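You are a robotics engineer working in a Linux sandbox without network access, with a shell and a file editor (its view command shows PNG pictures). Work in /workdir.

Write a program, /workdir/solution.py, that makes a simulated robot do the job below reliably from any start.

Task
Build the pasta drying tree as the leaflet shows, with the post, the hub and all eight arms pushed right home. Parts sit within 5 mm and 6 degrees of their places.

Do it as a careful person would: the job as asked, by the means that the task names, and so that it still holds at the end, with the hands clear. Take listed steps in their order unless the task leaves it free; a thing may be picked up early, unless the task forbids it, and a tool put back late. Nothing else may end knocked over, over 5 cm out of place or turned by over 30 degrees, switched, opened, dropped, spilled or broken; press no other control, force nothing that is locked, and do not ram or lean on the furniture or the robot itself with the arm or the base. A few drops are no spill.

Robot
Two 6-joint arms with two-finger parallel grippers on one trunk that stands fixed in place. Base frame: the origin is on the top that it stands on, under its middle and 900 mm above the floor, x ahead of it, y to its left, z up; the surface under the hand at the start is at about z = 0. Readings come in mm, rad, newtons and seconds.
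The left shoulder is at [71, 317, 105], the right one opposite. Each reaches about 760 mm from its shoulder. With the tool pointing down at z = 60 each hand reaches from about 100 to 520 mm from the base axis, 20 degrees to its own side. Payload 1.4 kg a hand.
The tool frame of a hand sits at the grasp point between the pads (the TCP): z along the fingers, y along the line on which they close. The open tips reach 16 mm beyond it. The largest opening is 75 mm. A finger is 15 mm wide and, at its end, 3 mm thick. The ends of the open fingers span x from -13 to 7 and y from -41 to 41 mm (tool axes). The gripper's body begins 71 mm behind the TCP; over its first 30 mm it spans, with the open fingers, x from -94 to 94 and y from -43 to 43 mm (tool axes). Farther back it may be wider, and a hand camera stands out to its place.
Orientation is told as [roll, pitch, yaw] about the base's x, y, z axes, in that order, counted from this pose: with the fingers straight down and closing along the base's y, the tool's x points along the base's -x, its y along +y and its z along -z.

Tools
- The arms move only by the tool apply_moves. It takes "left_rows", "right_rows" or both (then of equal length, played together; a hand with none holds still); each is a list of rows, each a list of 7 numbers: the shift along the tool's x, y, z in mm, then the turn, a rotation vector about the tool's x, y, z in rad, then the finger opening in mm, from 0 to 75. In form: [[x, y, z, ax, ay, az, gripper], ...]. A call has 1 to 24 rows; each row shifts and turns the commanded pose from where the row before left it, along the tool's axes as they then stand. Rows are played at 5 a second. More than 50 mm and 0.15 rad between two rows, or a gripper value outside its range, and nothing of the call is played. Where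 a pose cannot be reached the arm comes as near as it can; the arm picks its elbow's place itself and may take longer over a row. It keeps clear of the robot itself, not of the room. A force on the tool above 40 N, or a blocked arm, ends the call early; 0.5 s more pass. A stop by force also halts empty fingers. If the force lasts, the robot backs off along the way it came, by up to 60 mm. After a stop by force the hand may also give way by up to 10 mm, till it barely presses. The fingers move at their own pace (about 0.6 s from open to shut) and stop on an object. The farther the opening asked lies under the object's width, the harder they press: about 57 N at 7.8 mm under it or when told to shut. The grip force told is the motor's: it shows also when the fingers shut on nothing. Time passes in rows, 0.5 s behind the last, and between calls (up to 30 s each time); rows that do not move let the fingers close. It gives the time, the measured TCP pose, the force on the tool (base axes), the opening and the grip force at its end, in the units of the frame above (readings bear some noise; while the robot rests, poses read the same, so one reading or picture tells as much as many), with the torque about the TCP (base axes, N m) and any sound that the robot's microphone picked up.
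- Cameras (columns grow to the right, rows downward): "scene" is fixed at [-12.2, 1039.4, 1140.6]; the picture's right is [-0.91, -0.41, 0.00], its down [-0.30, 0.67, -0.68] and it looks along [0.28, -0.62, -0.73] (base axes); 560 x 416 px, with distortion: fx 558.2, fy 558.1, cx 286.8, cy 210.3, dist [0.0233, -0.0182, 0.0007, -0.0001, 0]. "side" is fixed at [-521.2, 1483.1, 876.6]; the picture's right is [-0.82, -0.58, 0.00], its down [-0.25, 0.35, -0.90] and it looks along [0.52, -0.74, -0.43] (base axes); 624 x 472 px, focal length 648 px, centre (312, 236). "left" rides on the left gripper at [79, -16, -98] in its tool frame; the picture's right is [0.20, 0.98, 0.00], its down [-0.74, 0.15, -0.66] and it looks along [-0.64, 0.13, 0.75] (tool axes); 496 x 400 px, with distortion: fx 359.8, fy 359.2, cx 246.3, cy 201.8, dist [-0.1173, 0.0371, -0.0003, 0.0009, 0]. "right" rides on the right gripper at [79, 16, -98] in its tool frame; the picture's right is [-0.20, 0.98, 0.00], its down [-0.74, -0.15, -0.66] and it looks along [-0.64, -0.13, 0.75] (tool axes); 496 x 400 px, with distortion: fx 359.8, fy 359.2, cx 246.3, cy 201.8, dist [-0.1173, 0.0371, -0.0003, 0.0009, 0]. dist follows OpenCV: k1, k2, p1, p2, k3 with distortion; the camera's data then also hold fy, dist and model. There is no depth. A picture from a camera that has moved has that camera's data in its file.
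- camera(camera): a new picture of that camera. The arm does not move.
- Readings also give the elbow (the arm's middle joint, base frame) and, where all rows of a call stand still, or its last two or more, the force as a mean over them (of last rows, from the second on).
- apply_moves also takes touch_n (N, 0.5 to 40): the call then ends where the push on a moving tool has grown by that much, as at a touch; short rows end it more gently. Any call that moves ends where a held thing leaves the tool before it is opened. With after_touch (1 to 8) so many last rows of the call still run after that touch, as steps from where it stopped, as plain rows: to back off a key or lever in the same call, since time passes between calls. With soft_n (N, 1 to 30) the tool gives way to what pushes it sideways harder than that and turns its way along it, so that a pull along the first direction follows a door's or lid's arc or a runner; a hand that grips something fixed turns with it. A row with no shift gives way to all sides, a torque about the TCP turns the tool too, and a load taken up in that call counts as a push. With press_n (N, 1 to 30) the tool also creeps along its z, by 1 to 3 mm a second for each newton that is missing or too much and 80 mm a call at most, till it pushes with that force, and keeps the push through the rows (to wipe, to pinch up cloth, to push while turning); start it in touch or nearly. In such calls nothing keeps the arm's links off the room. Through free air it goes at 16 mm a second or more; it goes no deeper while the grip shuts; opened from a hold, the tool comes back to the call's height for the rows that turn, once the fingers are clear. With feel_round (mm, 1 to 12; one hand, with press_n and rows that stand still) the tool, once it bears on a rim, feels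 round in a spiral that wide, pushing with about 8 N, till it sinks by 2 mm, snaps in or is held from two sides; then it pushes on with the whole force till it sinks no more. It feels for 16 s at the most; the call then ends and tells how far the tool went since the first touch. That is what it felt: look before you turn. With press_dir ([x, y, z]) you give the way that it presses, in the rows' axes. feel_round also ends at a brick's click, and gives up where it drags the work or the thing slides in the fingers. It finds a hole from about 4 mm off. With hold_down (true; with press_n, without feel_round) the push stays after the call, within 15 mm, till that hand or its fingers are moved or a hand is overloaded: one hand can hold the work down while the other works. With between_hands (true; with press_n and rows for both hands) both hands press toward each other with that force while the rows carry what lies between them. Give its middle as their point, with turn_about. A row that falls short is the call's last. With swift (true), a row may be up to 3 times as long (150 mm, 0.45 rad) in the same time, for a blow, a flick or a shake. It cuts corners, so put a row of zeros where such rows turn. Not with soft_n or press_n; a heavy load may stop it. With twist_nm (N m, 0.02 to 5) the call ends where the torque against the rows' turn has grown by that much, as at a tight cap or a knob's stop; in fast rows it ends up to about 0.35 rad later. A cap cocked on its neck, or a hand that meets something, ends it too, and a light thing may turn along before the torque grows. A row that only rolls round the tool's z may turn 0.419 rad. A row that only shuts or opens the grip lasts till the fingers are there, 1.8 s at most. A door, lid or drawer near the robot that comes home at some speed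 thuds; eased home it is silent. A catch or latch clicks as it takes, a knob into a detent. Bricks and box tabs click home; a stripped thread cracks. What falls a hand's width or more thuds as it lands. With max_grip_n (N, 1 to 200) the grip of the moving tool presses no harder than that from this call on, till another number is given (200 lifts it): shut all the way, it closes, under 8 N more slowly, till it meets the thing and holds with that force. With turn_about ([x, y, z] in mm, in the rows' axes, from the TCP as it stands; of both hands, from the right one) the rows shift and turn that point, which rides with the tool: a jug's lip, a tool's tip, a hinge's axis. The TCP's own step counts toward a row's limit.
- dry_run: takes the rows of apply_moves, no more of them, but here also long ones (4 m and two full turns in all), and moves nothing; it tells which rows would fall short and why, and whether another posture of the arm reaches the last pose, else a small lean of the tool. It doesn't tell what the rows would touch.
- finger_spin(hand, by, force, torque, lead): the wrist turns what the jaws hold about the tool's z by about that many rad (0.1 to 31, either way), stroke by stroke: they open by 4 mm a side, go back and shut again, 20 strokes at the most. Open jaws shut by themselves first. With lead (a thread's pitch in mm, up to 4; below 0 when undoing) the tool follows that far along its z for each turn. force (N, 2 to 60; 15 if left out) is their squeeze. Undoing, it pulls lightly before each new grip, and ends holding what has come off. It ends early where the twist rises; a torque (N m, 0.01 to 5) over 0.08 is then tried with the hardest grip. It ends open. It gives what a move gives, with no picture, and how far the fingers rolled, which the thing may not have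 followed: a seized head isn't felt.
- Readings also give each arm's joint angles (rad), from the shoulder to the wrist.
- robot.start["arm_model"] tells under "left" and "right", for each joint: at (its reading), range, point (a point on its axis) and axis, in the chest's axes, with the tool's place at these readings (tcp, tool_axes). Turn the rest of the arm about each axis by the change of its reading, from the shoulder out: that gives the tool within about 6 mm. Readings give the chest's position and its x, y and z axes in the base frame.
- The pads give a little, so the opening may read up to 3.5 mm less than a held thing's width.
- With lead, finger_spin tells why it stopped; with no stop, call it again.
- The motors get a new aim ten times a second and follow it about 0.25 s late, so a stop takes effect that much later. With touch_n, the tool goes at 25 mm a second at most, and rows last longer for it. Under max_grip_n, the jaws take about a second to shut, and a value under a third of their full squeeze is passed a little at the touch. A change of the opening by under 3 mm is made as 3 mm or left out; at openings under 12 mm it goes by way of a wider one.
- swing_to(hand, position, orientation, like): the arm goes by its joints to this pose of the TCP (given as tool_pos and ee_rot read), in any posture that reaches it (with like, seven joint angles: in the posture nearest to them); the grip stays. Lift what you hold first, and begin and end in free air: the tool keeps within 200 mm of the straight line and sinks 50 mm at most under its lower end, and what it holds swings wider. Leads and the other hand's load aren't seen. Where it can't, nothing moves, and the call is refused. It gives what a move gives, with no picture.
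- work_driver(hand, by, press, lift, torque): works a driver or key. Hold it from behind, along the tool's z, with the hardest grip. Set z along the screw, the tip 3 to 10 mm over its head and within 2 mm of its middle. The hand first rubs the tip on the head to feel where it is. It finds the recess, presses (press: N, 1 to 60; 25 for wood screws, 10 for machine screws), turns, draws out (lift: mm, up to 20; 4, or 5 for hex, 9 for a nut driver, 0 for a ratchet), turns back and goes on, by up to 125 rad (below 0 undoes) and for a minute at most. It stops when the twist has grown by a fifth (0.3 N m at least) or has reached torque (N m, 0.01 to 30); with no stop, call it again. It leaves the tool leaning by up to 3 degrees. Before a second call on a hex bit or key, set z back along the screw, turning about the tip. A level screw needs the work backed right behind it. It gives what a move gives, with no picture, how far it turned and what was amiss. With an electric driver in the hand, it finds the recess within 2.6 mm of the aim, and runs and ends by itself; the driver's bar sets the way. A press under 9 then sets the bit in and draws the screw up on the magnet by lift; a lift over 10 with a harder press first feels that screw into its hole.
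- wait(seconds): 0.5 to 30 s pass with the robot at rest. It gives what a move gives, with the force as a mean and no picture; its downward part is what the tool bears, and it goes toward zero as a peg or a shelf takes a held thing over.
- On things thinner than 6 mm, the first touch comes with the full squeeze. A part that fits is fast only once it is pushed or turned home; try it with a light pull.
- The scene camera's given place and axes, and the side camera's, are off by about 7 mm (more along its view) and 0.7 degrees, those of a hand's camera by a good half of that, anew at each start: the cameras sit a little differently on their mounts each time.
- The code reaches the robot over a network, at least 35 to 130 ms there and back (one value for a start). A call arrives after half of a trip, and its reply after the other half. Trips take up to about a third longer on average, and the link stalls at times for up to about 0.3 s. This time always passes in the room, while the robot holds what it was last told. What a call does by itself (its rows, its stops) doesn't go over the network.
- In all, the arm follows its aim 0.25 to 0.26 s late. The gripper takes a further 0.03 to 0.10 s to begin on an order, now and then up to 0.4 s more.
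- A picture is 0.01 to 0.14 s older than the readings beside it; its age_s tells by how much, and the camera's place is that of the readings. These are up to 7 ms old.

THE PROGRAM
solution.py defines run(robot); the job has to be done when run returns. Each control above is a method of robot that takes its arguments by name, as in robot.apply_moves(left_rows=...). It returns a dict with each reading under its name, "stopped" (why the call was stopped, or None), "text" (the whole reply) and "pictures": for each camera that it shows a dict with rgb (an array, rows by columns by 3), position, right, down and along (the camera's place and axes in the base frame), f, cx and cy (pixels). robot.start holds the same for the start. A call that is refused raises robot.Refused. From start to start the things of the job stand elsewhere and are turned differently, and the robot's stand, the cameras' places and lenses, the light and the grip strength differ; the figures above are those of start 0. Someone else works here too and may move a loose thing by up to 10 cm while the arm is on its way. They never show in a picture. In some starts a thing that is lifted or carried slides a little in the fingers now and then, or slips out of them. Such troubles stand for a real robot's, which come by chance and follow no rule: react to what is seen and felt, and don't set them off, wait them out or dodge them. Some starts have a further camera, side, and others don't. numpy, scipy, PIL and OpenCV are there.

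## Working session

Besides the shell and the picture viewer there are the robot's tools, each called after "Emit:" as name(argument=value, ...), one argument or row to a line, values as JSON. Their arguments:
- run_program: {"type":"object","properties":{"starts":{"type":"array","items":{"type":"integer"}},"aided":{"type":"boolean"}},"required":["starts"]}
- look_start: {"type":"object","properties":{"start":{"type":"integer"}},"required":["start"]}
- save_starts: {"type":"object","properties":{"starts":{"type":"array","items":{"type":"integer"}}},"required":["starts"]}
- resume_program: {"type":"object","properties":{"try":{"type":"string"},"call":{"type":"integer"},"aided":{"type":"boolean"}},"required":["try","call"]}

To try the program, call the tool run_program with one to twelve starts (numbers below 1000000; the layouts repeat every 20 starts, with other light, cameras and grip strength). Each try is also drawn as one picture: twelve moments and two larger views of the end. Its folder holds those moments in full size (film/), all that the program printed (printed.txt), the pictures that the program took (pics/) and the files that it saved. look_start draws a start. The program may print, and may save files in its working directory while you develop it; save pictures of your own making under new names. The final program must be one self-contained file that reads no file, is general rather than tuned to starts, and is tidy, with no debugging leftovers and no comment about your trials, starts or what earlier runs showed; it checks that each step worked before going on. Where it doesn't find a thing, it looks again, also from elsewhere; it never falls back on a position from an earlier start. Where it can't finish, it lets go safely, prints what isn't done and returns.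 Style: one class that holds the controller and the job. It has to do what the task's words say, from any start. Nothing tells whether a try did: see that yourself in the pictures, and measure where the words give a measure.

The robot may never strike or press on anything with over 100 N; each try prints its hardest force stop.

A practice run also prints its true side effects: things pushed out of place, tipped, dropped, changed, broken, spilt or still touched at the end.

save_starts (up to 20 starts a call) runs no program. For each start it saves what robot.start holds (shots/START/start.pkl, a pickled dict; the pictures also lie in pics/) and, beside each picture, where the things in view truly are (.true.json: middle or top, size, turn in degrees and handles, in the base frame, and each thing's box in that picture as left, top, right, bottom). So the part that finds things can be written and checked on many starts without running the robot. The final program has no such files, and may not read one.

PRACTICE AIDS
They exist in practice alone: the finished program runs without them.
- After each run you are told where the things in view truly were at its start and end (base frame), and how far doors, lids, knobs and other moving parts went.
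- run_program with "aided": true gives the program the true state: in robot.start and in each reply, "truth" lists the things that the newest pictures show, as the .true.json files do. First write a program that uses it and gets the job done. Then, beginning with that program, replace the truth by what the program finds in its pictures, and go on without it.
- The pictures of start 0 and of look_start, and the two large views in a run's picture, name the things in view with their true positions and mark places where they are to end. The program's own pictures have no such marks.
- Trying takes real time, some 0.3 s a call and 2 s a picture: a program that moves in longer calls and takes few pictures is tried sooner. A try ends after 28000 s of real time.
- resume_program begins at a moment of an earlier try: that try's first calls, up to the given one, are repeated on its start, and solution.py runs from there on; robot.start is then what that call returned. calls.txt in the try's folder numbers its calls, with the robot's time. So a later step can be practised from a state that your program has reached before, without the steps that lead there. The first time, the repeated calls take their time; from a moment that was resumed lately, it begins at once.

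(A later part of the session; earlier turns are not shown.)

```bash
cd /workdir; cat src/3_move.py
```

```text
    # ---------------------------------------------------------------- planning

    @staticmethod
    def hand_balls(arm, width):
        side = -1 if arm.name == 'left' else 1
        balls = [beads([-44, 0, -180], [-44, 0, -110], 31), [[86, 17 * side, -106, 17]],
                 beads([-10, 3 * side, -118], [70, 15 * side, -108], 8)]
        balls += [beads([-78, y, -86], [-8, y, -86], 19) for y in (-27, 0, 27)]
        finger = np.vstack([[[0, 1.5, 11, 5.5], [1, 2.5, 2, 6], [-11, 2, 2, 5.5], [-1, 4, -10, 8],
                             [-20, 3, -10, 7], [-4, 7, -24, 11], [-29, 5, -24, 10]],
                            beads([-46, 9, -43], [-6, 11, -43], 13),
                            beads([-66, 13, -62], [-5, 13, -60], 15)])
        return np.vstack(balls + [(finger + [0, width / 2, 0, 0]) * [1, s, 1, 1] for s in (-1, 1)])

    def balls(self, arm, q, width=None):
        """Spheres round the base, upper arm, forearm, wrist and hand. The hand is as it is now,
        with what it holds, or else empty and open by this width."""
        frames = self.frames(arm, q)
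        hand = self.hand_balls(arm, arm.width if width is None else width)
        if arm.held and width is None:
            hand = np.vstack([hand, carry_balls(arm.held.T, KIT[arm.held.kind].balls)])
        return [carry_balls(T, balls) for T, balls in zip(frames[:4] + frames[6:], arm.balls + [hand])]

    @staticmethod
    def between(balls, others):
        """Smallest gap between two sets of spheres."""
        a, b = balls[..., :3], others[..., :3]
        squares = (a * a).sum(-1)[..., None] + (b * b).sum(-1)[..., None, :] - 2 * a @ b.swapaxes(-1, -2)
        return (np.sqrt(squares.clip(0)) - balls[..., 3:] - others[..., None, :, 3]).min((-1, -2))

    def part_gap(self, balls, ignore=()):
        """Smallest gap between spheres and the parts that no hand holds."""
        gap = np.full(balls.shape[:-2], 99.0)
        for part in self.known():
            if part not in ignore and part.parent not in self.arms:
                x, y, z = np.moveaxis(carry(inv(self.where(part)), balls[..., :3]), -1, 0)
                for radius, z0, z1 in KIT[part.kind].hull:
                    out, over = np.hypot(x, y) - radius, np.maximum(z0 - z, z - z1)
                    apart = np.hypot(out.clip(0), over.clip(0)) + np.maximum(out, over).clip(None, 0)
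                    gap = np.minimum(gap, (apart - balls[..., 3]).min(-1))
        return gap

    def room_gap(self, balls):
        """Smallest gap to the board, the robot's mast, the leaflet that leans back at the far
        side of the bench area and the clutter round that area."""
        x, y, z, radius = np.moveaxis(balls, -1, 0)
        (_, y0), (x1, y1) = self.bench
        sides = np.maximum.reduce([np.minimum(y - y0, y1 - y), z - 200, 180 - x])
        slope = np.minimum.reduce([0.85 * (x1 - x) + 0.52 * z, y - y0 - 150, y1 - 150 - y])
        front = np.maximum.reduce([x1 - x, z - 280, slope])
        mast = np.hypot((x - 20).clip(0), y) - 50
        return (np.minimum.reduce([sides, front, mast, np.where(radius < 7.5, z + 10, z) - BOARD]) - radius).min(-1)

    def clearance(self, arm, q, ignore=(), width=None, alone=False, extra=()):
        """Smallest gap between the arm at q and anything else, extra spheres included."""
        base, upper, *outer = self.balls(arm, q, width=width)
        moving = np.concatenate(outer, -2)
        gaps = [self.room_gap(moving), self.part_gap(np.concatenate([upper, moving], -2), ignore),
                self.between(np.concatenate(outer[1:], -2), np.concatenate([base, upper], -2)) - 5]
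        if len(extra):
            gaps.append(self.between(np.concatenate([upper, moving], -2), extra))
        if not alone:
            other = self.other(arm)
            gaps.append(self.between(moving, np.vstack(self.balls(other, other.q))) - 10)
        return np.minimum.reduce(gaps)

    def other(self, arm):
        return self.left if arm is self.right else self.right

    def margin(self, arm, tools, **options):
        """For rows of tool poses: the least room, in mm or in half degrees to a joint limit."""
        q = self.aim(arm, tools.reshape(-1, *tools.shape[-3:]))
        room = 2 * np.degrees(self.slack(arm, q)).min(-1)
        near = np.flatnonzero(room > 0)
        for k in np.array_split(near, 1 + len(near) * q.shape[1] // 150) if len(near) else ():
            room[k] = np.minimum(room[k], self.clearance(arm, q[k], **options).min(-1))
        return room.reshape(tools.shape[:-3])

    def route(self, arm, goal):
        """Waypoints of a clear way to these joint angles, or None. It grows a random tree from
        either end, and asks for less room the longer it takes."""
        ends = np.array([arm.goal, goal])
        room, slack, wanted = self.clearance(arm, ends), min(self.slack(arm, ends).min(), 0.05), 22

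        def clear(a, b):
            q = np.linspace(a, b, int(norm((b - a) * LEVERS) / 14) + 2)
            away = norm((q[:, None] - ends) * LEVERS, axis=-1)
            return (self.slack(arm, q).min() > slack - 1e-6
                    and (self.clearance(arm, q) > np.minimum((room - 2 + away / 12).min(1), wanted)).all())

        trees = [[[end]] for end in ends]
        path = list(ends) if clear(*ends) else None
        for k in range(0 if path else 1500):
            wanted = max(22 - k / 40, 13)
            target = ends[0] + self.rng.random() * (goal - ends[0])
            target += self.rng.normal(size=6) * self.rng.uniform(0.1, 0.3 + k / 500)
            target = target.clip(arm.limits[0] + 0.07, arm.limits[1] - 0.07)
            grown, facing = (min(tree, key=lambda branch: norm((branch[-1] - target) * LEVERS))
                             for tree in (trees[k % 2], trees[1 - k % 2]))
            way = target - grown[-1]
            node = grown[-1] + way * min(1, self.rng.uniform(30, 220) / norm(way * LEVERS))
            if clear(grown[-1], node):
                trees[k % 2].append(grown + [node])
                if clear(node, facing[-1]):
                    path = (grown + [node] + facing[::-1])[::-1 if k % 2 else 1]
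                    break
        if path is None:
            return None
        short = [0]
        while short[-1] < len(path) - 1:
            short.append(next(k for k in range(len(path) - 1, short[-1], -1)
                              if k == short[-1] + 1 or clear(path[short[-1]], path[k])))
        return np.array([path[k] for k in short[1:]])

    def viewpoints(self, arm, points, distance, dislike, extra):
        """Joint angles from which the camera sees these points, best first: along a line of sight
        that the function dislike rates low."""
        point = np.mean(points, 0)
        heading = np.arctan2(*(point - arm.links[0][:3, 3])[1::-1])
        yaw, pitch, roll, column, row, far = self.rng.uniform(
            [-2.4, -0.6, -2.2, -0.3, -0.4, 0.8], [2.4, 2.0, 2.2, 0.3, 0.05, 1.6], (30000, 6)).T
        eyes = spin(Z, heading + yaw) @ spin(Y, -pitch) @ DOWN @ spin(Z, roll) @ self.mount(arm)
        rays = np.einsum('nij,nj->ni', eyes[:, :3, :3], unit(np.c_[column, row, np.ones(len(row))]))
        eyes[:, :3, 3] = point - distance * far[:, None] * rays
        q = self.aim(arm, eyes @ inv(self.mount(arm)))
        q, eyes, rays, far = (a[self.slack(arm, q) > 0.08] for a in (q, eyes, rays, far))
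        seen = carry(inv(eyes), points).reshape(-1, 3)
        hidden = (abs(seen[:, :2]) > seen[:, 2:] * [0.66, 0.52]).any(1)
        for solid in self.finger_solids(arm.width):
            hidden |= self.beyond(self.hull(carry(inv(self.mount(arm)), solid)), seen) < 0.03
        hidden = hidden.reshape(len(q), len(points))
        cost = dislike(rays) + abs(far - 1) + norm((q - arm.q) * LEVERS, axis=1) / 3000
        order, other = np.argsort(cost + 2 * hidden.mean(1)), self.other(arm)
        screens = np.vstack(self.balls(other, other.q, other.width))
        clear = []
        for k in range(0, len(order), 100):
            batch = order[k:k + 100]
            clear += list(batch[self.clearance(arm, q[batch], extra=extra) > 22])
            if len(clear) > 40:
                break
        for k in clear:
            hidden[k] |= self.screened(eyes[k, :3, 3], points, screens)
        return q[sorted(clear, key=lambda k: cost[k] + 2 * hidden[k].mean())]

    # ---------------------------------------------------------------- moving

    def play(self, arm, path):
        """Sends joint commands as rows."""
        for k in range(0, len(path), 24):
            tools = self.chain(arm, np.vstack([arm.sent, path[k:k + 24]]))[6]
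            steps = untwist(inv(tools[:-1]) @ tools[1:])
            rows = np.c_[steps, np.full(len(steps), arm.grip)].tolist()
            reply = self.robot.apply_moves(**{arm.name + '_rows': rows})
            arm.sent = path[k:k + 24][-1]
            self.note(reply)
            if reply['stopped'] or any('out of reach' in key for key in reply):
                arm.sent, arm.goal, arm.trim = arm.q, arm.q, np.zeros(6)
                raise RuntimeError(f"the move was stopped: {reply['stopped'] or 'out of reach'}")

    def follow(self, arm, waypoints, pace, rest=1):
        """Moves through joint waypoints at about pace mm a row."""
        arm.goal = waypoints[-1]
        nodes = np.vstack([arm.sent, np.clip(waypoints + arm.trim, *arm.limits + [[0.004], [-0.004]])])
        fine = np.vstack([nodes[:1]] + [np.linspace(a, b, 21)[1:] for a, b in zip(nodes, nodes[1:])])
        tools = self.chain(arm, fine)[6]
        steps = untwist(inv(tools[:-1]) @ tools[1:])
        length = np.cumsum(np.maximum(norm(steps[:, :3], axis=1), 230 * norm(steps[:, 3:], axis=1)) + 1e-6)
        count = int(length[-1] / pace) + 1
        at = np.r_[np.arange(1, count + 1) / count, np.ones(rest)] * length[-1]
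        self.play(arm, np.array([np.interp(at, np.r_[0, length], column) for column in fine.T]).T)

    def go(self, arm, *goals):
        """Goes to the first of these joint angles to which there is a clear way."""
        waypoints = next((way for way in (self.route(arm, goal) for goal in goals) if way is not None), None)
        if waypoints is None:
            raise RuntimeError(f'there is no clear way for the {arm.name} arm')
        arm.trim = np.zeros(6)
        self.follow(arm, waypoints, 28, rest=2)
        if arm.held:
            self.shake(arm.held, 1.5)

    def straight(self, arm, T):
        """Joint waypoints of the straight line to the tool pose T."""
        start = self.frames(arm, arm.goal)[6]
        q = self.aim(arm, start @ twist(np.linspace(0, 1, 9)[1:, None] * untwist(inv(start) @ T)))
        if self.slack(arm, q).min() < 0:
            raise RuntimeError(f'the {arm.name} arm is at a joint limit')
        return q

    def slide(self, arm, T, pace=12.0):
        self.follow(arm, self.straight(arm, T), pace)

    def servo(self, arm, T, gain=0.6):
        """A short, slow move. Friction leaves the joints off their goals, so a share of the last
        miss is added to the commands."""
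        arm.trim = arm.trim + gain * (arm.goal - arm.q)
        self.slide(arm, T, 4)

    def fingers(self, arm, opening):
        arm.grip = float(opening)
        self.play(arm, np.tile(arm.sent, (4, 1)))

    def view(self, arm, points, distance, dislike, extra=()):
        """Looks at some points from a good place. Gives the parts that the picture confirms."""
        if arm.grip < 70:
            self.fingers(arm, 75)
        goals = self.viewpoints(arm, np.asarray(points, float), distance, dislike, extra)
        if not len(goals):
            return []
        self.go(arm, *goals[:9:3])
        return self.look(arm)

    def park(self, arm):
        goal = radians([85 * np.sign(arm.links[0][1, 3]), -120, 105, 75, 0, 0])
        if norm(arm.goal - goal) > 0.01:
            self.go(arm, goal)
```

```bash
cd /workdir; cat src/4_job.py; cat dev/dbg.py dev/off.py dev/mk.sh
```

```text
    # ---------------------------------------------------------------- finding the parts

    def scan(self, arm, ys, xs=(220, 300, 380, 460, 520)):
        """Looks down on strips of the bench, as long as some part is missing."""
        for y in ys:
            if len(self.known()) < len(self.parts):
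                patch = [[x, y + aside, 20] for x in xs for aside in (-55, 0, 55)]
                self.view(arm, patch, 310, lambda rays: np.arccos(-rays[:, 2]))
        self.park(arm)

    def survey(self):
        """Finds the parts, and with them the errors of both arms."""
        for arm in self.arms:
            self.fit(self.shot(arm, self.robot.start['pictures'][arm.name]), [arm])
        for arm in self.arms:
            self.slide(arm, shift([-30, -np.sign(arm.links[0][1, 3]) * 30, 20]) @ self.where(arm), 25)
        self.scan(self.left, (540, 420, 300, 180))
        self.scan(self.right, (230, 110, -10, -130))
        self.search()
        if all(rod.T is not None for rod in self.rods):
            ends = np.vstack([carry(self.where(rod), [ROD_HALF * Z, -ROD_HALF * Z]) for rod in self.rods])
            self.bench = np.array([ends.min(0)[:2] - 115, ends.max(0)[:2] + [30, 115]])

    def search(self):
        """Goes over the bench again for missing parts, from other places each time."""
        for xs in ((300, 400, 500), (180, 280, 380)):
            aside = self.rng.uniform(-50, 50)
            self.scan(self.left, np.arange(600, 150, -110) + aside, xs)
            self.scan(self.right, np.arange(-170, 280, 110) + aside, xs)

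    # ---------------------------------------------------------------- choosing what comes next

    def make_places(self):
        """Where parts belong, with the leaflet's step. A place has several seats that look the
        same. The hub's holes don't tell how its socket is turned, so it has a row for each case."""
        turns = spin(Z, np.arange(8) * pi / 4)
        places = [('post', self.foot, 2, turns[None, ::2] @ shift((FOOT_HEIGHT + SHOULDER) * Z)),
                  ('hub', self.post, 3, np.array([turns[::2], turns[1::2]]) @ shift(SHOULDER * Z))]
        rolls = shift((ROD_HALF - HOLE_DEPTH) * Z) @ spin(Z, radians([np.arange(60, 301, 12)]))
        places += [('rod', self.hub, 4 + k % 2, T @ rolls) for k, T in enumerate(HOLE_FRAMES)]
        return [Rec(kind=kind, base=base, step=step, seats=seats, part=None)
                for kind, base, step, seats in places]

    def turns(self, part):
        """Renamings of a loose part's axes that leave it looking the same. Bars get their x up."""
        if part is self.hub:
            return spin(Z, np.arange(8) * pi / 4)
        up = self.where(part)[2]
        roll = np.arctan2(up[1], up[0])
        return spin(Z, roll - wrap(roll, pi / 2) * (part is self.post)) @ spin(X, np.array([0, pi]))

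    def rods_by(self, step, but=None):
        """Spheres round the rods that will be in the hub by the end of a step."""
        seats = [place.seats[0, 0] for place in self.places[2:] if place.step <= step and place is not but]
        return carry_balls(self.where(self.hub) @ np.reshape(seats, (-1, 4, 4)), KIT['rod'].balls).reshape(-1, 4)

    def grasp_pose(self, part, grips):
        """Tool poses for grips on a loose part, raised where the fingertips would touch the ground."""
        tools = self.where(part) @ grips
        ground = min(BOARD, self.where(part)[2, 3] - 6) + 1.5
        tips = carry(tools, square(1, 16) * [6.5, KIT[part.kind].opening / 2, 1])[..., 2].min(-1)
        return shift((ground - tips).clip(0)[..., None] * Z) @ tools

    def pick_room(self, arm, part, step):
        """Room for taking a loose part up, for each of its turns and grips."""
        kit, turns = KIT[part.kind], self.turns(part)
        tools = self.grasp_pose(part, turns[:, None] @ kit.grips)
        loose = [other for other in self.known() if other.parent is None and other.kind == 'rod']
        room = self.margin(arm, np.stack([tools, tools @ shift(-70 * Z), shift(60 * Z) @ tools], -3),
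                           ignore=loose + [part], width=kit.opening, alone=True, extra=self.rods_by(step))
        hand = self.hand_balls(arm, kit.opening)
        hands = carry_balls(tools, hand)
        close = np.minimum(self.part_gap(hands, [part]), self.part_gap(hands[..., hand[:, 2] < -70, :]) - 8)
        if part.kind == 'rod' and self.where(part)[2, 3] > BOARD + 11:
            close = np.minimum(close, self.between(hands, carry_balls(self.where(part) @ turns[0], RACK_RAILS)))
        return np.minimum(room, 15 * close)

    def seat_room(self, arm, place, seats, grips):
        """Room for putting a part in and letting go, for these seats and grips."""
        kit, seats = KIT[place.kind], self.where(place.base) @ seats
        tools = seats @ grips
        stops = [tools, seats @ shift((kit.depth + 14) * Z) @ grips, tools @ shift(-35 * Z)]
        room = self.margin(arm, np.stack(stops, -3), width=kit.width + 22, alone=True,
                           ignore=[place.base] * (place.kind == 'hub'), extra=self.rods_by(place.step, place))
        if place.kind == 'rod':  # close to its own shoulder, the other hand can hardly watch
            room = np.minimum(room, (norm((seats - self.other(arm).links[0])[..., :2, 3], axis=-1) / 2 - 110).clip(5))
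        return room

    def choose(self):
        """The next job in the leaflet's order, for the part nearest to the tree. All rods are
        matched with holes, arms and grips at once, so that none is left without room."""
        first = min((place for place in self.places if not place.part), key=lambda place: place.step)
        places = [place for place in self.places if place.kind == first.kind and not place.part]
        if first.base.T is None or any(part.T is None for part in self.parts if part.kind == first.kind):
            self.search()
        parts = [part for part in self.known() if part.kind == first.kind and part.parent is None]
        if first.base.T is None or not parts:
            raise RuntimeError(f'the {first.kind if first.base.T is not None else first.base.kind} is not to be seen')
        parts.sort(key=lambda part: norm((self.where(part) - self.where(self.foot))[:3, 3]))
        grips = KIT[first.kind].grips
        picks = {step: np.array([[self.pick_room(arm, part, 0 if (part, step) == (parts[0], first.step) else step)
                                  for arm in self.arms] for part in parts])
                 for step in {place.step for place in places}}
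        rooms = []
        for place in places:
            seats = np.array([self.seat_room(arm, place, place.seats, grips[:, None, None]) for arm in self.arms])
            pick, seat = picks[place.step], seats.max(3).min(2)[:, None]
            rooms.append(np.minimum(pick, seat) + 0.1 * np.minimum(pick + seat, 60))
        best = np.max(rooms, (2, 3, 4))
        matched = list(zip(*linear_sum_assignment(np.exp(-best.clip(-50) / 5))))
        pairs = [(i, k) for i, k in np.argwhere(best > 3) if places[i].step == first.step]
        if not pairs:
            raise RuntimeError(f'no hand can bring the {first.kind} to its place')
        i, k = min(pairs, key=lambda pair: (pair not in matched, pair[1], -best[pair]))
        side, turn, grip = np.unravel_index(rooms[i][k].argmax(), rooms[i][k].shape)
        self.attach(parts[k], None, self.turns(parts[k])[turn])
        self.tell('job', parts[k].name, self.where(parts[k])[:3, 3], 'place', self.places.index(places[i]), self.arms[side].name, grips[grip][:3, 3], grips[grip][:3, 2], grips[grip][2, 0].round(2), best[i, k].round(1))
        return Rec(part=parts[k], place=places[i], arm=self.arms[side], grip=grips[grip],
                   origin=self.where(parts[k]), seat=None)

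    def tell(self, *words):
        pass

    # ---------------------------------------------------------------- picking

    def pick(self, job):
        """Takes the job's part up, looking twice on the way down that it still lies there."""
        arm, part, kit = job.arm, job.part, KIT[job.part.kind]
        self.park(self.other(arm))
        self.fingers(arm, kit.opening)
        self.go(arm, self.aim(arm, self.grasp_pose(part, job.grip) @ shift(-70 * Z)))
        for back in (28, 4):
            self.look(arm)
            if part.T is None or norm((self.where(part) - job.origin)[:3, 3]) > 20:
                raise RuntimeError(f'the {part.kind} has been moved')
            self.slide(arm, self.grasp_pose(part, job.grip) @ shift(-back * Z), 10)
        self.servo(arm, self.grasp_pose(part, job.grip))
        self.take(job)
        self.slide(arm, shift(60 * Z) @ self.where(arm))
        self.shake(part, 1)
        self.look(arm)

    def take(self, job):
        """Shuts the fingers, which bring the part into their middle plane."""
        arm, part = job.arm, job.part
        self.fingers(arm, 0)
        if abs(arm.width - KIT[part.kind].width + 1) > 3:
            self.fingers(arm, KIT[part.kind].opening)
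            self.slide(arm, self.where(arm) @ shift(-50 * Z))
            raise RuntimeError(f'the fingers missed the {part.kind}')
        slip = untwist(inv(self.where(arm)) @ self.where(part) @ job.grip) * [1, 0, 1, 0, 1, 0]
        self.put(part, arm, twist(slip) @ inv(job.grip), 0, 0)
        self.loosen(part, [2, 0.25, 2], [0.6, 2, 0.6], about=job.grip)
        arm.held = part

    # ---------------------------------------------------------------- putting in

    def seat_pose(self, job):
        return self.where(job.place.base) @ job.seat

    def tool_for(self, job, out, seat=None):
        """The tool pose that holds the job's part this far out of its seat."""
        return (self.seat_pose(job) if seat is None else seat) @ shift(out * Z) @ inv(job.part.T)

    def miss(self, part, place):
        """How far the part's leading point is beside and out of where it belongs."""
        lead = [KIT[part.kind].lead * Z]
        return (carry(inv(self.where(place.base) @ place.seats[0, 0]) @ self.where(part), lead) - lead)[0]

    def doubt(self, part, base):
        """Covariance of the part's leading point against the base."""
        G = self.motion(part) - self.motion(base)
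        J = G[:3] + np.cross(G[3:].T, carry(self.where(part), [KIT[part.kind].lead * Z])).T
        return J @ self.cov @ J.T

    def rattle(self, mm):
        """Allows for the tree having moved on the board and in its loose joints."""
        self.shake(self.foot, mm / 2)
        for part in (self.post, self.hub):
            if part.parent in self.parts:
                self.loosen(part, np.array([0.2, 0.2, 0.1]) * mm, np.array([0.25, 0.25, 0.6]) * mm,
                            shift(KIT[part.kind].lead * Z))

    def hover(self, job, out):
        """Carries the part to the roomiest of its seats, stopping this far out."""
        seats = job.place.seats[0]
        room = self.seat_room(job.arm, job.place, seats, inv(job.part.T))
        self.tell('   seat room', room.max())
        if room.max() <= 0:
            self.set_down(job)
            raise RuntimeError(f'the {job.part.kind} sits badly in the fingers')
        job.seat = seats[room.argmax()]
        self.park(self.other(job.arm))
        self.go(job.arm, self.aim(job.arm, self.tool_for(job, out)))

    def watch(self, job, dislike):
        """Has the free hand look at the part and its base, keeping out of the other hand's way."""
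        part, base = self.where(job.part), self.where(job.place.base)
        if job.part is self.post:
            points = [carry(part, np.outer([-130, -60, 60, 130], Z)), carry(base, ring(80, FOOT_HEIGHT, 6))]
        elif job.part is self.hub:
            points = [carry(part, ring(HUB_RADIUS, 0, 6)), carry(base, np.outer([40, 90, 130], Z))]
        else:
            points = [carry(part, np.outer([-80, -55, 55, 85, 88], Z)), carry(base, ring(HUB_RADIUS, 17, 5))]
        way = [self.tool_for(job, 0), self.tool_for(job, 0) @ shift(-35 * Z), self.tool_for(job, 30)]
        extra = np.concatenate(self.balls(job.arm, self.aim(job.arm, np.array(way)))[2:], 1).reshape(-1, 4)
        distance = {'post': 310, 'hub': 190, 'rod': 235}[job.part.kind]
        return self.view(self.other(job.arm), np.vstack(points), distance, dislike, extra)

    def find_socket(self, job):
        """Looks under the held hub to learn how its square socket is turned."""
        observer = self.other(job.arm)
        for _ in range(4):
            if self.hub in self.watch(job, lambda rays: 3 * abs(rays[:, 2] - 0.62)):
                lead = self.best_pose(self.snap(observer), self.hub, self.hub.T @ spin(Z, np.array([0, pi / 4])))
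                self.tell('   socket', lead)
                if lead > 0.012:
                    return
        raise RuntimeError("the hub's socket is not to be seen")

    def sight(self, job):
        """Looks from two or more sides, till the part's place against its base is well known."""
        part, base, used, good = job.part, job.place.base, [np.zeros(3)], 0
        low, high = {'post': (-0.8, -0.4), 'hub': (-0.05, 0.5), 'rod': (-1, 0.6)}[part.kind]

        def dislike(rays):
            C = self.doubt(part, base)
            return (np.einsum('ni,ij,nj->n', rays, C, rays) / np.trace(C)
                    + 0.6 * (rays @ self.where(part)[:3, 2]) ** 2 + ((rays @ np.transpose(used)) ** 6).sum(1)
                    + 4 * abs(rays[:, 2] - rays[:, 2].clip(low, high)))

        for k in range(6):
            seen = self.watch(job, dislike)
            if base.T is None:
                raise RuntimeError(f'the {base.kind} has been moved')
            used.append(unit(self.seat_pose(job)[:3, 3] - self.eye(self.other(job.arm))[:3, 3]))
            good += part in seen and base in seen
            if k == 0:
                self.look(job.arm)
            spread = np.sqrt(np.linalg.eigvalsh(self.doubt(part, base)).max())
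            self.tell('   sight', used[-1], good, round(spread, 2), self.miss(part, job.place))
            if good >= 2 and spread < 0.5 + 0.1 * k:
                return
        raise RuntimeError(f'the {part.kind} and its place are not seen well enough')

    def approach(self, job, out, tolerance):
        """Brings the part onto its way in, this far out of its seat."""
        for _ in range(7):
            self.servo(job.arm, self.tool_for(job, out))
            if norm(self.miss(job.part, job.place)[:2]) < tolerance:
                break

    def enter(self, job):
        """Slides the part in, step by step, and tells whether it went right home."""
        arm, part, kit, seat = job.arm, job.part, KIT[job.part.kind], self.seat_pose(job)
        for stops in ((kit.depth - 1, kit.depth - 6), (9, 2, -kit.push), (-2 * kit.push,)):
            for out in stops:
                self.servo(arm, self.tool_for(job, out, seat), 0.4)
            self.rattle(1.5)
            self.shake(part, 0.5)
            self.look(self.other(arm))
            lag = self.miss(part, job.place)[2] - max(out, 0)
            self.tell('   enter', out, self.miss(part, job.place), (self.seat_pose(job) - seat)[:3, 3])
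            if lag > 3.5:
                return False
            if out < 0 and lag < 0.8:
                return True
        return lag < 1.5

    def insert(self, job):
        """Puts the held part into its place. If it meets the rim, backs out and looks anew."""
        arm, part, depth = job.arm, job.part, KIT[job.part.kind].depth
        if part is self.hub:
            self.hover(job, depth + 35)
            self.find_socket(job)
        self.hover(job, depth + 22)
        self.rattle(1)
        for _ in range(3):
            self.shake(part, 1.5)
            self.sight(job)
            self.approach(job, depth + 8, 1.5)
            self.shake(part, 0.5)
            self.look(self.other(arm))
            self.look(arm)
            self.approach(job, depth + 3.5, 0.7)
            self.tell('   ready', self.miss(part, job.place))
            if self.enter(job):
                return
            self.slide(arm, self.where(part) @ shift(20 * Z) @ inv(part.T), 4)
            self.rattle(4)
        raise RuntimeError(f'the {part.kind} does not go in')

    def draw_foot(self, job):
        """Slides the foot, by its post, to where both hands can reach and see all round it."""
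        foot = self.where(self.foot)
        ways = np.c_[np.mgrid[-40:101:10, -70:31:10].reshape(2, -1).T, np.zeros(165)]
        for way in ways[np.argsort(norm(foot[:3, 3] + ways - WORKPLACE, axis=1))]:
            if norm(way) < 15:
                return
            steps = shift(np.outer([0.2, 0.4, 0.6, 0.8, 1], way))
            rims = carry_balls(steps @ foot, KIT['foot'].balls)
            if (self.part_gap(rims, [self.foot]).min() > min(self.part_gap(rims[0], [self.foot]) - 1, 35)
                    and self.part_gap(rims[-1], [self.foot]) > 15 and rims[-1, :, 0].max() < self.bench[1, 0] - 40
                    and self.margin(job.arm, steps @ self.where(job.arm), width=55, ignore=[self.foot]) > 8):
                break
        self.slide(job.arm, shift(way) @ self.tool_for(job, 0), 3)
        self.foot.T = shift(way) @ self.foot.T
        self.shake(self.foot, 4)
        self.shake(self.post, 1.5)

    def let_go(self, job):
        """Leaves the part in its seat, draws the hand back and sees that it stays home."""
        arm, part, place, kit = job.arm, job.part, job.place, KIT[job.part.kind]
        self.fingers(arm, kit.width + 22)
        arm.held, place.part, self.job = None, part, None
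        if part.kind == 'rod':
            lead = shift((kit.lead + 10) * Z)
            self.put(part, place.base, place.seats[0, 10] @ lead @ spin(Y, radians(-2.5)) @ inv(lead), 0, 0)
            self.loosen(part, [0.3, 0.3, 2], [1.2, 1.2, 0], lead)
        else:
            self.put(part, place.base, job.seat, [0.3, 0.3, 1.5], 0.3)
        self.rattle(1.5)
        self.slide(arm, self.where(arm) @ shift(-35 * Z), 6)
        seen = self.look(self.other(arm)) + self.look(arm)
        self.tell('   left', part in seen, self.miss(part, place), np.degrees(untwist(inv(place.seats[0, 10 * (part.kind == 'rod')]) @ part.T)[3:]))

    def set_down(self, job):
        """Lays the held part back where it was taken from."""
        arm, part = job.arm, job.part
        self.park(self.other(arm))
        self.go(arm, self.aim(arm, shift(50 * Z) @ job.origin @ inv(part.T)))
        self.look(arm)
        self.slide(arm, shift(8 * Z) @ job.origin @ inv(part.T), 8)
        self.servo(arm, shift(Z) @ job.origin @ inv(part.T))
        self.fingers(arm, KIT[part.kind].opening)
        arm.held = self.job = None
        self.put(part, None, job.origin, 3, 3)
        self.slide(arm, self.where(arm) @ shift(-60 * Z))
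        self.look(arm)

    # ---------------------------------------------------------------- the whole job

    def advance(self):
        """Brings one more part into its place."""
        job = self.job = self.job or self.choose()
        if not job.arm.held:
            self.pick(job)
        self.insert(job)
        if job.part is self.post:
            self.draw_foot(job)
            self.sight(job)
            self.approach(job, -1, 1.5)
        self.let_go(job)

    def recover(self):
        """After a setback: forgets a part that has left the fingers."""
        self.note(self.robot.wait(seconds=1))
        for arm in self.arms:
            if arm.held and arm.width < KIT[arm.held.kind].width - 5:
                arm.held.T = arm.held.parent = arm.held = None
                self.fingers(arm, 75)
        if self.job and not self.job.arm.held:
            self.job = None

    def build(self):
        self.survey()
        setbacks = 0
        while not all(place.part for place in self.places) and setbacks < 12:
            try:
                self.advance()
            except (RuntimeError, self.robot.Refused) as trouble:
                print(f'Setback: {trouble}.')
                setbacks += 1
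                self.recover()
        for arm in self.arms:
            self.park(arm)


def run(robot):
    TreeBuilder(robot).build()
"""Development harness: logs calls, draws overlays, saves checkpoints."""
import sys, pickle, time, copy, os, traceback
import numpy as np, cv2
sys.path.insert(0,'/workdir/dev')
import main
from main import *
np.set_printoptions(suppress=True, precision=2, linewidth=200)
class Proxy:
    def __init__(s, robot): s._r=robot; s.log=[('start',{},robot.start)]; s.start=robot.start; s.Refused=robot.Refused
    def __getattr__(s, name):
        f=getattr(s._r,name)
        def call(**kw):
            r=f(**kw); s.log.append((name,kw,r))
            extra={k:v for k,v in r.items() if not k.startswith(('left_','right_','chest')) and 'joints allow' not in k and k not in ('stopped','text','pictures','truth','time_s','taken')}
            if r.get('stopped') or extra: print('   !',len(s.log)-1,r.get('stopped'),extra)
            return r
        return call
def overlay(b, shot, sc=2):
    im=cv2.resize(shot.image[:,:,::-1].astype(np.uint8),None,fx=sc,fy=sc,interpolation=cv2.INTER_CUBIC)
    for e in b.edges(shot,b.known()+[shot.arm]):
        b.locate_edge(shot,e,3); hit=e.found&(abs(e.offset)<0.8+e.noise)
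        for p,h in zip((e.pixels+.5)*sc-.5,hit): cv2.circle(im,tuple(np.round(p).astype(int)),1,(255,0,0) if h else (0,0,255),-1)
    return im
import copyreg
def _mk(): return Rec()
copyreg.pickle(Rec,lambda r:(_mk,(),r.__dict__))
def upgrade(d):
    from types import SimpleNamespace as SN
    m={id(x):Rec(**x.__dict__) for x in d['arms']+d['parts']}
    f=lambda v:[f(x) for x in v] if isinstance(v,list) else m.get(id(v),v)
    for r in m.values(): r.__dict__.update({k:f(v) for k,v in r.__dict__.items()})
    return {k:f(v) for k,v in d.items()}
def state(b):
    return {k:v for k,v in b.__dict__.items() if k not in('robot','reply','last')}
class Dev(TreeBuilder):
    def __init__(s, robot, ckpt=None):
        os.makedirs('ov',exist_ok=True); os.makedirs('st',exist_ok=True)
        p=Proxy(robot); s.base_call=0
        if ckpt:
            s.__dict__.update(pickle.load(open(ckpt,"rb"))); s.robot=p; s.base_call=int(os.path.basename(ckpt)[:4]); s.reply=robot.start
        else: super().__init__(p)
    @property
    def n(s): return len(s.robot.log)-1+s.base_call
    def mark(s,tag=''):
        pickle.dump(state(s),open('st/%04d%s.pkl'%(s.n,tag),'wb'))
        if tag: print('== mark',s.n,tag,'t',s.reply.get('time_s'))
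    def shot(s,arm,pic):
        s.last=TreeBuilder.shot(arm,pic); return s.last
    def look(s,arm,*a,**k):
        s.mark(); t=time.process_time()
        before=s.eye(arm); P=[None if p.T is None else inv(before)@s.where(p) for p in s.parts]
        seen=super().look(arm,*a,**k); e=s.eye(arm)
        d=[(p.name.replace(' ',''),'new' if T is None else round(float(norm((inv(e)@s.where(p)-T)[:3,3])),1)) for p,T in zip(s.parts,P) if p in seen]
        lost=[p.name for p,T in zip(s.parts,P) if T is not None and p.T is None]
        print('look',s.n,arm.name[0],' '.join('%s:%s'%x for x in d),'LOST %s'%lost if lost else '','%.1fs'%(time.process_time()-t))
        cv2.imwrite('ov/%04d.jpg'%s.n,overlay(s,s.last),[1,88])
        return seen
    def tell(s,*w):
        print(*w)
        if w[0].strip() in ('left','enter','ready') and s.truth(): print('        ',s.truth())
    def truth(s):
        for n,k,r in s.robot.log[::-1]:
            if n=='camera': return trod(s,r) if r.get('truth') else None
    def advance(s):
        s.mark('job'); super().advance()
    def dump(s):
        for p in s.known():
            T=s.where(p); G=s.motion(p); C=inv(screw(T))@G; sd=np.sqrt(np.diag(C@s.cov@C.T))*[1,1,1,57.3,57.3,57.3]
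            print('  ',p.name,T[:3,3],'z',T[:3,2],'x',T[:3,0],'sd',sd)
        for a in s.arms:
            print('  ',a.name,np.degrees(a.errors[:30]).reshape(5,6).round(2).tolist(),a.errors[30:]*np.r_[1,1,1,57.3,57.3,57.3,1,1,1,57.3,57.3,57.3,1])
    def save(s): pickle.dump(s.robot.log,open('log.pkl','wb'))
def guard(f):
    def run(robot):
        box=[]; out=sys.stdout; sys.stdout=open('out.txt','w',buffering=1); t=time.time()
        try: f(robot,box)
        except Exception: traceback.print_exc(file=sys.stdout)
        finally:
            if box: box[0].save()
            sys.stdout.close(); sys.stdout=out
            L=open('out.txt').read().splitlines()
            print('\n'.join([l[:150] for l in L if l.startswith(('Set','Not','Trace')) or 'Error' in l][:14]+['real %.0f s, cpu %.0f s'%(time.time()-t,time.process_time())]))
    return run
def tru(b,names=('post','hub','foot')):
    r=b.robot.log[-1][2]; out=[]
    t=r.get('truth') or []
    if isinstance(t,dict): t=t.get('things',t)
    for x in t:
        if any(x['name'].endswith(n) for n in names): out.append((x['name'].split()[-1],x['centre'],x.get('yaw'),x.get('tilt')))
    return out
def resume(robot,box,run,tag):
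    import glob
    b=Dev(robot,sorted(glob.glob('/workdir/runs/%s/st/*%s.pkl'%(run if '_' in str(run) else '%03d_*'%run,tag)))[-1]); box.append(b); return b
DEG=np.array([1,1,1,57.3,57.3,57.3])
def trod(b,r=None):
    """true rods near the hub: radial distance of the middle, height over the hub's middle, azimuth, tilt"""
    t=(r or b.robot.log[-1][2]).get('truth') or []
    hub=[x for x in t if x['name'].endswith('hub')]
    if not hub or hub[0]['centre'][2]<200: return [(x['name'].split()[-1],x['centre'],x['yaw'],x['tilt']) for x in t if x['name'][-4:] in ('post','foot')]
    h=np.array(hub[0]['centre']); out=[]
    for x in t:
        if x['name']=='drying arm' and x['centre'][2]>200:
            d=np.array(x['centre'])-h
            out.append('r%.1f dz%.0f az%.0f tilt%s'%(np.hypot(*d[:2]),d[2],np.degrees(np.arctan2(d[1],d[0])),x['tilt']))
    return 'hub %s yaw %s tilt %s | '%(h,hub[0]['yaw'],hub[0]['tilt'])+' | '.join(out)
import sys; sys.path.insert(0,'/workdir/dev')
from dbg import *
import glob
def load(run,tag):
    d=glob.glob('/workdir/runs/%03d_*'%run)[0] if isinstance(run,int) else '/workdir/runs/%03d_start%s'%(int(run.split('_')[0]),run.split('_')[1])
    os.chdir('/workdir/tmp')
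    log=pickle.load(open(d+'/log.pkl','rb'))
    class R: start=log[0][2]; Refused=Exception
    f=sorted(glob.glob(d+'/st/%04d*.pkl'%tag if isinstance(tag,int) else d+'/st/*%s*.pkl'%tag))[-1]
    b=Dev(R,f); b.full=log; return b

def track(b,a,n0,n1,tip=np.zeros(3),frame=np.eye(3)):
    """commanded and read motion of a tool point over calls n0..n1 of the log"""
    cmd=b.chain(a,a.sent)[6]; off=0
    P0=carry(b.reading(b.full[n0][2],a.name),[tip])[0]
    for n in range(n0+1,n1+1):
        name,kw,r=b.full[n]
        if a.name+'_rows' not in kw: continue
        for row in kw[a.name+'_rows']: cmd=cmd@twist(row[:6])
        T=b.reading(r,a.name)
        print(n,len(kw[a.name+'_rows']),'cmd',(carry(cmd,[tip])[0]-P0)@frame,'read',(carry(T,[tip])[0]-P0)@frame,'dq',np.degrees(b.solve(a,T)-b.solve(a,cmd)),'F',r[a.name+'_contact_force'])
cat /workdir/src/[0-9]_*.py > /workdir/dev/main.py
```

View /workdir/start0/pics/000_scene.png

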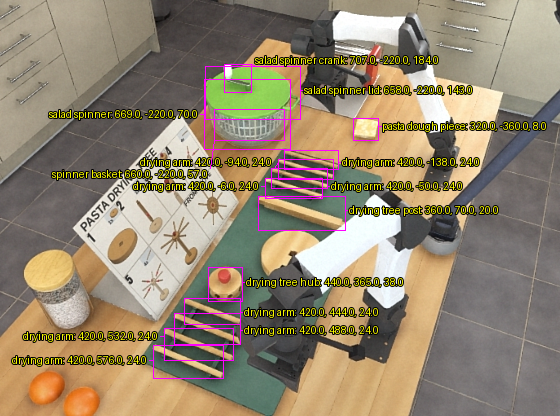

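```bash
cd /workdir; ls; ls runs | tail -12; df -h . | tail -1; grep -v '^look' runs/024_start1/out.txt | cut -c1-220 | head -150
```

```text
dev
pics
runs
shots
solution.py
src
src_old1
start0
tmp
016_start1
017_start1
018_start1
019_start1
020_start1
021_start1
022_start1
023_start1
024_start1
024_start8
025_start8
026_start8
/dev/vda        252G  2.6G   79G   4% /
== mark 21 job t 61.0
job post 1 [361.73  11.    21.37] place 0 left [  6.5   0.  -30. ] [-0.79  0.   -0.61] 0.79 19.8
   seat room 27.429145731072886
   sight [ 0.55  0.74 -0.38] 1 3.13 [-0.9   2.09 38.26]
   sight [-0.27  0.93 -0.24] 2 3.13 [-0.92  2.27 38.54]
   sight [ 0.95  0.08 -0.31] 3 3.13 [-0.93  2.03 38.56]
   sight [-0.49  0.84 -0.24] 4 0.9 [-1.19  2.04 39.17]
   sight [ 0.03  0.7  -0.71] 5 0.9 [-1.22  2.03 39.14]
   ready [ 0.37  0.1  23.98]
         [('post', [324.0, 169.0, 169.0], 0.0, 0), ('foot', [325.0, 170.0, 21.0], -90.0, 0)]
   enter 14.0 [-0.19  0.5  12.31] [ 0.08 -0.07 -0.  ]
         [('post', [325.0, 170.0, 154.0], 0.0, 0), ('foot', [325.0, 170.0, 21.0], -90.0, 0)]
   enter -3.0 [-0.28 -0.29  2.07] [ 0.29 -2.23  0.  ]
         [('post', [325.0, 170.0, 144.0], 0.0, 1), ('foot', [325.0, 168.0, 21.0], -90.0, 0)]
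   enter -6.0 [-0.18 -1.    2.1 ] [ 0.49 -5.16  0.  ]
         [('post', [325.0, 169.0, 144.0], 0.0, 2), ('foot', [325.0, 165.0, 21.0], -90.0, 0)]
   sight [ 0.9   0.13 -0.4 ] 1 1.68 [ 0.43  0.07 19.41]
   sight [ 0.07  0.96 -0.25] 2 1.68 [ 0.36  0.13 19.55]
   sight [ 0.57  0.78 -0.27] 3 0.52 [ 0.57  0.11 18.29]
   ready [-0.09 -0.15 25.12]
         [('post', [325.0, 165.0, 170.0], 0.0, 1), ('foot', [326.0, 165.0, 21.0], -90.0, 0)]
   enter 14.0 [-0.19 -0.22 17.83] [ 0.33 -1.91 -0.  ]
         [('post', [325.0, 164.0, 161.0], 0.0, 1), ('foot', [326.0, 163.0, 21.0], -90.0, 0)]
   sight [ 0.81  0.27 -0.51] 1 0.43 [ 1.03 -0.35 37.36]
   sight [ 0.12  0.94 -0.31] 2 0.42 [ 1.24 -0.32 37.62]
   ready [-0.5  -0.09 24.62]
         [('post', [324.0, 162.0, 171.0], -1.0, 0), ('foot', [326.0, 163.0, 21.0], -90.0, 0)]
   enter 14.0 [-0.4   0.74 15.77] [ 0.08 -2.43 -0.  ]
         [('post', [326.0, 162.0, 158.0], 0.0, 1), ('foot', [326.0, 160.0, 21.0], -90.0, 0)]
   enter -3.0 [-0.33 -0.28  1.73] [ 0.17 -2.39 -0.  ]
         [('post', [326.0, 163.0, 144.0], 0.0, 1), ('foot', [326.0, 160.0, 21.0], -90.0, 0)]
   enter -6.0 [-0.11 -0.67  1.25] [ 0.27 -3.93 -0.  ]
         [('post', [326.0, 162.0, 144.0], 0.0, 2), ('foot', [326.0, 159.0, 21.0], -90.0, 0)]
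   sight [ 0.74  0.59 -0.32] 1 0.58 [0.04 0.24 1.59]
   sight [-0.46  0.86 -0.24] 2 0.38 [-0.01  0.14  1.51]
   left True [ 0.18 -0.05  0.  ] [-0.02  0.16 89.93]
         [('post', [352.0, 185.0, 144.0], -1.0, 0), ('foot', [351.0, 185.0, 21.0], -91.0, 0)]
== mark 110 job t 232.9
job hub 2 [490.45 265.51   7.88] place 1 left [ 0.  0. 53.] [ 0.82  0.   -0.57] -0.82 31.9
   seat room 44.01233121817004
   socket 0.04324858501309256
   seat room 39.76686279115863
   sight [ 0.75  0.65 -0.13] 1 0.43 [ 0.25  6.64 37.87]
   sight [-0.56  0.81  0.2 ] 2 0.23 [ 1.37  5.28 37.74]
   ready [ 0.59 -0.15 23.21]
         hub [352. 186. 312.] yaw 0.0 tilt 0 | 
   enter 14.0 [-0.63 -0.58 14.76] [-0.56  0.83 -0.03]
         hub [352. 186. 299.] yaw 0.0 tilt 0 | 
   enter -3.0 [-2.57 -1.89  0.6 ] [ 0.99  1.43 -0.04]
         hub [355. 184. 285.] yaw 0.0 tilt 1 | 
   left True [-0.17  0.17  0.26] [ -0.12   0.08 -90.02]
         hub [352. 185. 284.] yaw 0.0 tilt 0 | 
== mark 156 job t 347.8
job rod 6 [426.65 385.29  24.48] place 6 left [  5.   0. -12.] [-0.71  0.   -0.71] 0.71 23.0
   seat room 29.99328532229823
   sight [-0.59  0.76 -0.28] 1 0.51 [ 0.33 -2.75 48.79]
   sight [0.05 0.86 0.51] 2 0.34 [ 0.45 -2.78 48.66]
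   ready [ 0.19 -0.43 26.33]
         hub [352. 185. 284.] yaw 0.0 tilt 0 | r132.0 dz1 az180 tilt82
   enter 16.0 [-0.56 -1.56 18.94] [3.15 0.15 1.15]
         hub [355. 185. 284.] yaw -1.0 tilt 1 | r121.0 dz-1 az180 tilt82
   enter -1.5 [-1.2  -0.87 16.7 ] [17.61 -5.47  1.94]
         hub [370. 182. 285.] yaw 1.0 tilt 1 | r121.0 dz-2 az179 tilt83
   sight [0.32 0.74 0.59] 1 0.71 [-0.58  0.11 20.53]
   sight [-0.04  0.94 -0.34] 2 0.35 [-0.57  0.19 20.47]
   ready [ 0.68 -0.07 25.78]
         hub [357. 183. 284.] yaw 0.0 tilt 0 | r131.0 dz1 az180 tilt83
   enter 16.0 [ 0.34  0.57 17.02] [ 0.22  0.84 -0.16]
         hub [357. 183. 284.] yaw -1.0 tilt 0 | r118.0 dz-1 az180 tilt82
   enter -1.5 [1.25 0.28 1.36] [4.6  0.77 1.14]
         hub [361. 183. 284.] yaw 0.0 tilt 0 | r103.0 dz-3 az179 tilt82
   enter -3.0 [1.47 0.52 1.62] [4.83 1.27 1.09]
         hub [361. 183. 284.] yaw 0.0 tilt 0 | r103.0 dz-3 az179 tilt82
   sight [-0.12  0.89 -0.44] 1 0.42 [-0.51 -0.04  7.17]
   sight [-0.08  0.81  0.58] 2 0.38 [-0.54  0.17  6.97]
   ready [-0.17 -0.1  25.79]
         hub [357. 184. 284.] yaw 1.0 tilt 0 | r141.0 dz3 az-180 tilt83
   enter 16.0 [-0.35  0.34 20.27] [3.95 1.13 0.41]
         hub [358. 184. 284.] yaw 1.0 tilt 0 | r123.0 dz1 az-179 tilt82
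Setback: the rod does not go in.
== mark 237 job t 510.4
   seat room 31.529253255817522
   sight [-0.12  0.89  0.44] 1 0.59 [ 0.08  0.83 43.28]
   sight [ 0.44  0.64 -0.63] 2 0.36 [-0.2   1.22 43.37]
   ready [-0.08 -0.44 24.79]
         hub [357. 184. 284.] yaw 1.0 tilt 0 | r133.0 dz1 az-179 tilt82
   enter 16.0 [ 0.12 -0.82 18.07] [ 1.42 -0.99  0.03]
         hub [358. 183. 284.] yaw 1.0 tilt 0 | r120.0 dz-1 az-180 tilt82
   enter -1.5 [0.49 0.51 6.8 ] [ 8.1  -3.86  1.55]
         hub [364. 182. 285.] yaw 2.0 tilt 0 | r108.0 dz-4 az-179 tilt82
   sight [-0.25  0.81  0.54] 1 0.65 [-0.37  0.44 15.13]
   sight [-0.27  0.94 -0.19] 2 0.38 [ 0.04  0.54 15.17]
   ready [ 0.25  1.02 25.49]
         hub [358. 182. 284.] yaw 0.0 tilt 0 | r134.1 dz1 az178 tilt83
   enter 16.0 [ 0.17 -1.01 18.06] [ 1.28 -0.14  0.32]
         hub [358. 182. 284.] yaw 0.0 tilt 0 | r120.0 dz-2 az180 tilt82
   enter -1.5 [ 1.53  1.   18.38] [19.05 -0.91  0.75]
         hub [375. 182. 285.] yaw 2.0 tilt 1 | r120.0 dz-2 az-180 tilt83
   sight [-0.26  0.91  0.33] 0 1.19 [-1.26  0.49 15.8 ]
   sight [-0.02  0.93 -0.38] 1 0.42 [-0.12  0.33 13.53]
   sight [ 0.34  0.24 -0.91] 2 0.39 [-0.47  0.17 13.58]
   ready [-0.26  0.08 25.68]
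         hub [361. 182. 284.] yaw 2.0 tilt 0 | r140.0 dz2 az-179 tilt83
   enter 16.0 [ 0.21 -0.76 19.04] [2.68 0.29 1.04]
         hub [361. 182. 284.] yaw 2.0 tilt 0 | r121.1 dz-1 az-178 tilt82
   enter -1.5 [-0.34 -0.1   1.34] [ 3.1  -0.42  0.1 ]
         hub [362. 182. 284.] yaw 2.0 tilt 0 | r103.1 dz-3 az-177 tilt82
   enter -3.0 [-0.31 -0.12  1.19] [ 4.28 -0.45 -0.46]
         hub [363. 182. 284.] yaw 2.0 tilt 0 | r103.1 dz-3 az-177 tilt82
   left True [-0.24  0.38  0.01] [ 0.16 -2.31  0.  ]
         hub [362. 182. 284.] yaw 2.0 tilt 0 | r104.1 dz-7 az-177 tilt85
== mark 315 job t 663.8
job rod 9 [420.58 -65.63  25.08] place 8 right [ 5.  0. 36.] [-0.71  0.   -0.71] 0.71 24.8
   seat room 80.9109054501347
   sight [0.79 0.43 0.44] 1 1.18 [ 4.52 -0.26 44.92]
   sight [ 0.65 -0.6  -0.46] 2 0.5 [ 4.22 -0.2  44.95]
   ready [ 0.19 -0.31 24.46]
         hub [362. 182. 284.] yaw 2.0 tilt 0 | r104.1 dz-7 az-177 tilt85 | r133.1 dz2 az-88 tilt81
   enter 16.0 [ 0.1   0.66 16.23] [-0.49 -0.13 -0.23]
         hub [361. 182. 284.] yaw 2.0 tilt 1 | r103.1 dz-8 az-177 tilt85 | r117.1 dz0 az-88 tilt82
   enter -1.5 [-0.15  0.12  1.1 ] [0.69 2.23 0.65]
         hub [361. 185. 284.] yaw 2.0 tilt 1 | r103.2 dz-7 az-177 tilt85 | r103.1 dz-3 az-87 tilt82
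   enter -3.0 [-0.72  0.42  0.86] [1.06 4.81 1.53]
         hub [362. 187. 284.] yaw 2.0 tilt 1 | r103.1 dz-7 az-177 tilt85 | r103.1 dz-3 az-88 tilt82
   left True [-0.24  0.4  -0.13] [ 0.06 -2.63  0.  ]
         hub [362. 182. 284.] yaw 2.0 tilt 0 | r104.1 dz-7 az-177 tilt85 | r104.1 dz-7 az-87 tilt85
== mark 360 job t 780.7
job rod 5 [427.39 429.32  24.11] place 4 left [  5.   0. -12.] [-0.71  0.   -0.71] 0.71 22.4
   seat room 26.39907508053052
   sight [ 0.51  0.7  -0.51] 0 1.1 [ 2.46 -3.05 44.52]
   sight [-0.77  0.6   0.2 ] 1 0.76 [ 2.89 -2.87 44.01]
   sight [0.16 0.81 0.57] 2 0.4 [ 1.96 -3.43 43.68]
   ready [ 0.59 -0.36 24.93]
         hub [362. 182. 284.] yaw 2.0 tilt 0 | r104.1 dz-7 az-177 tilt85 | r130.2 dz0 az93 tilt82 | r103.1 dz-7 az-87 tilt85
   enter 16.0 [ 0.39 -0.12 18.86] [-0.09 -2.94  1.06]
         hub [362. 179. 284.] yaw 2.0 tilt 1 | r104.1 dz-7 az-177 tilt85 | r120.1 dz0 az93 tilt82 | r103.1 dz-8 az-87 tilt86
   enter -1.5 [-0.09  0.33  7.95] [  2.29 -10.03   3.19]
         hub [362. 172. 284.] yaw 1.0 tilt 2 | r103.0 dz-7 az-178 tilt85 | r109.1 dz-1 az93 tilt82 | r103.0 dz-9 az-88 tilt87
   sight [ 0.5   0.6  -0.62] 1 0.43 [-0.53  0.24 16.83]
   sight [-0.75  0.61  0.25] 2 0.38 [-0.54  0.31 16.56]
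   ready [ 0.62  0.08 24.8 ]
         hub [362. 182. 284.] yaw 1.0 tilt 0 | r103.1 dz-7 az-178 tilt85 | r130.1 dz2 az92 tilt82 | r104.0 dz-7 az-88 tilt85
   enter 16.0 [ 0.06  0.4  17.48] [ 0.75 -0.78  0.37]
         hub [361. 181. 284.] yaw 1.0 tilt 0 | r103.0 dz-7 az-178 tilt85 | r118.0 dz1 az91 tilt81 | r103.1 dz-8 az-88 tilt85
   enter -1.5 [-0.08  0.44  7.41] [ 1.51 -9.02  3.2 ]
         hub [362. 173. 284.] yaw 1.0 tilt 2 | r103.1 dz-7 az-178 tilt85 | r108.0 dz-1 az91 tilt82 | r103.0 dz-10 az-88 tilt87
   sight [-0.59  0.61  0.52] 1 0.55 [-0.35 -0.1  19.38]
   sight [ 0.6   0.63 -0.48] 2 0.45 [-0.3   0.32 18.78]
   ready [ 0.56  0.19 25.8 ]
         hub [362. 181. 284.] yaw 1.0 tilt 0 | r103.0 dz-7 az-178 tilt85 | r131.0 dz0 az91 tilt82 | r103.0 dz-7 az-88 tilt85
```

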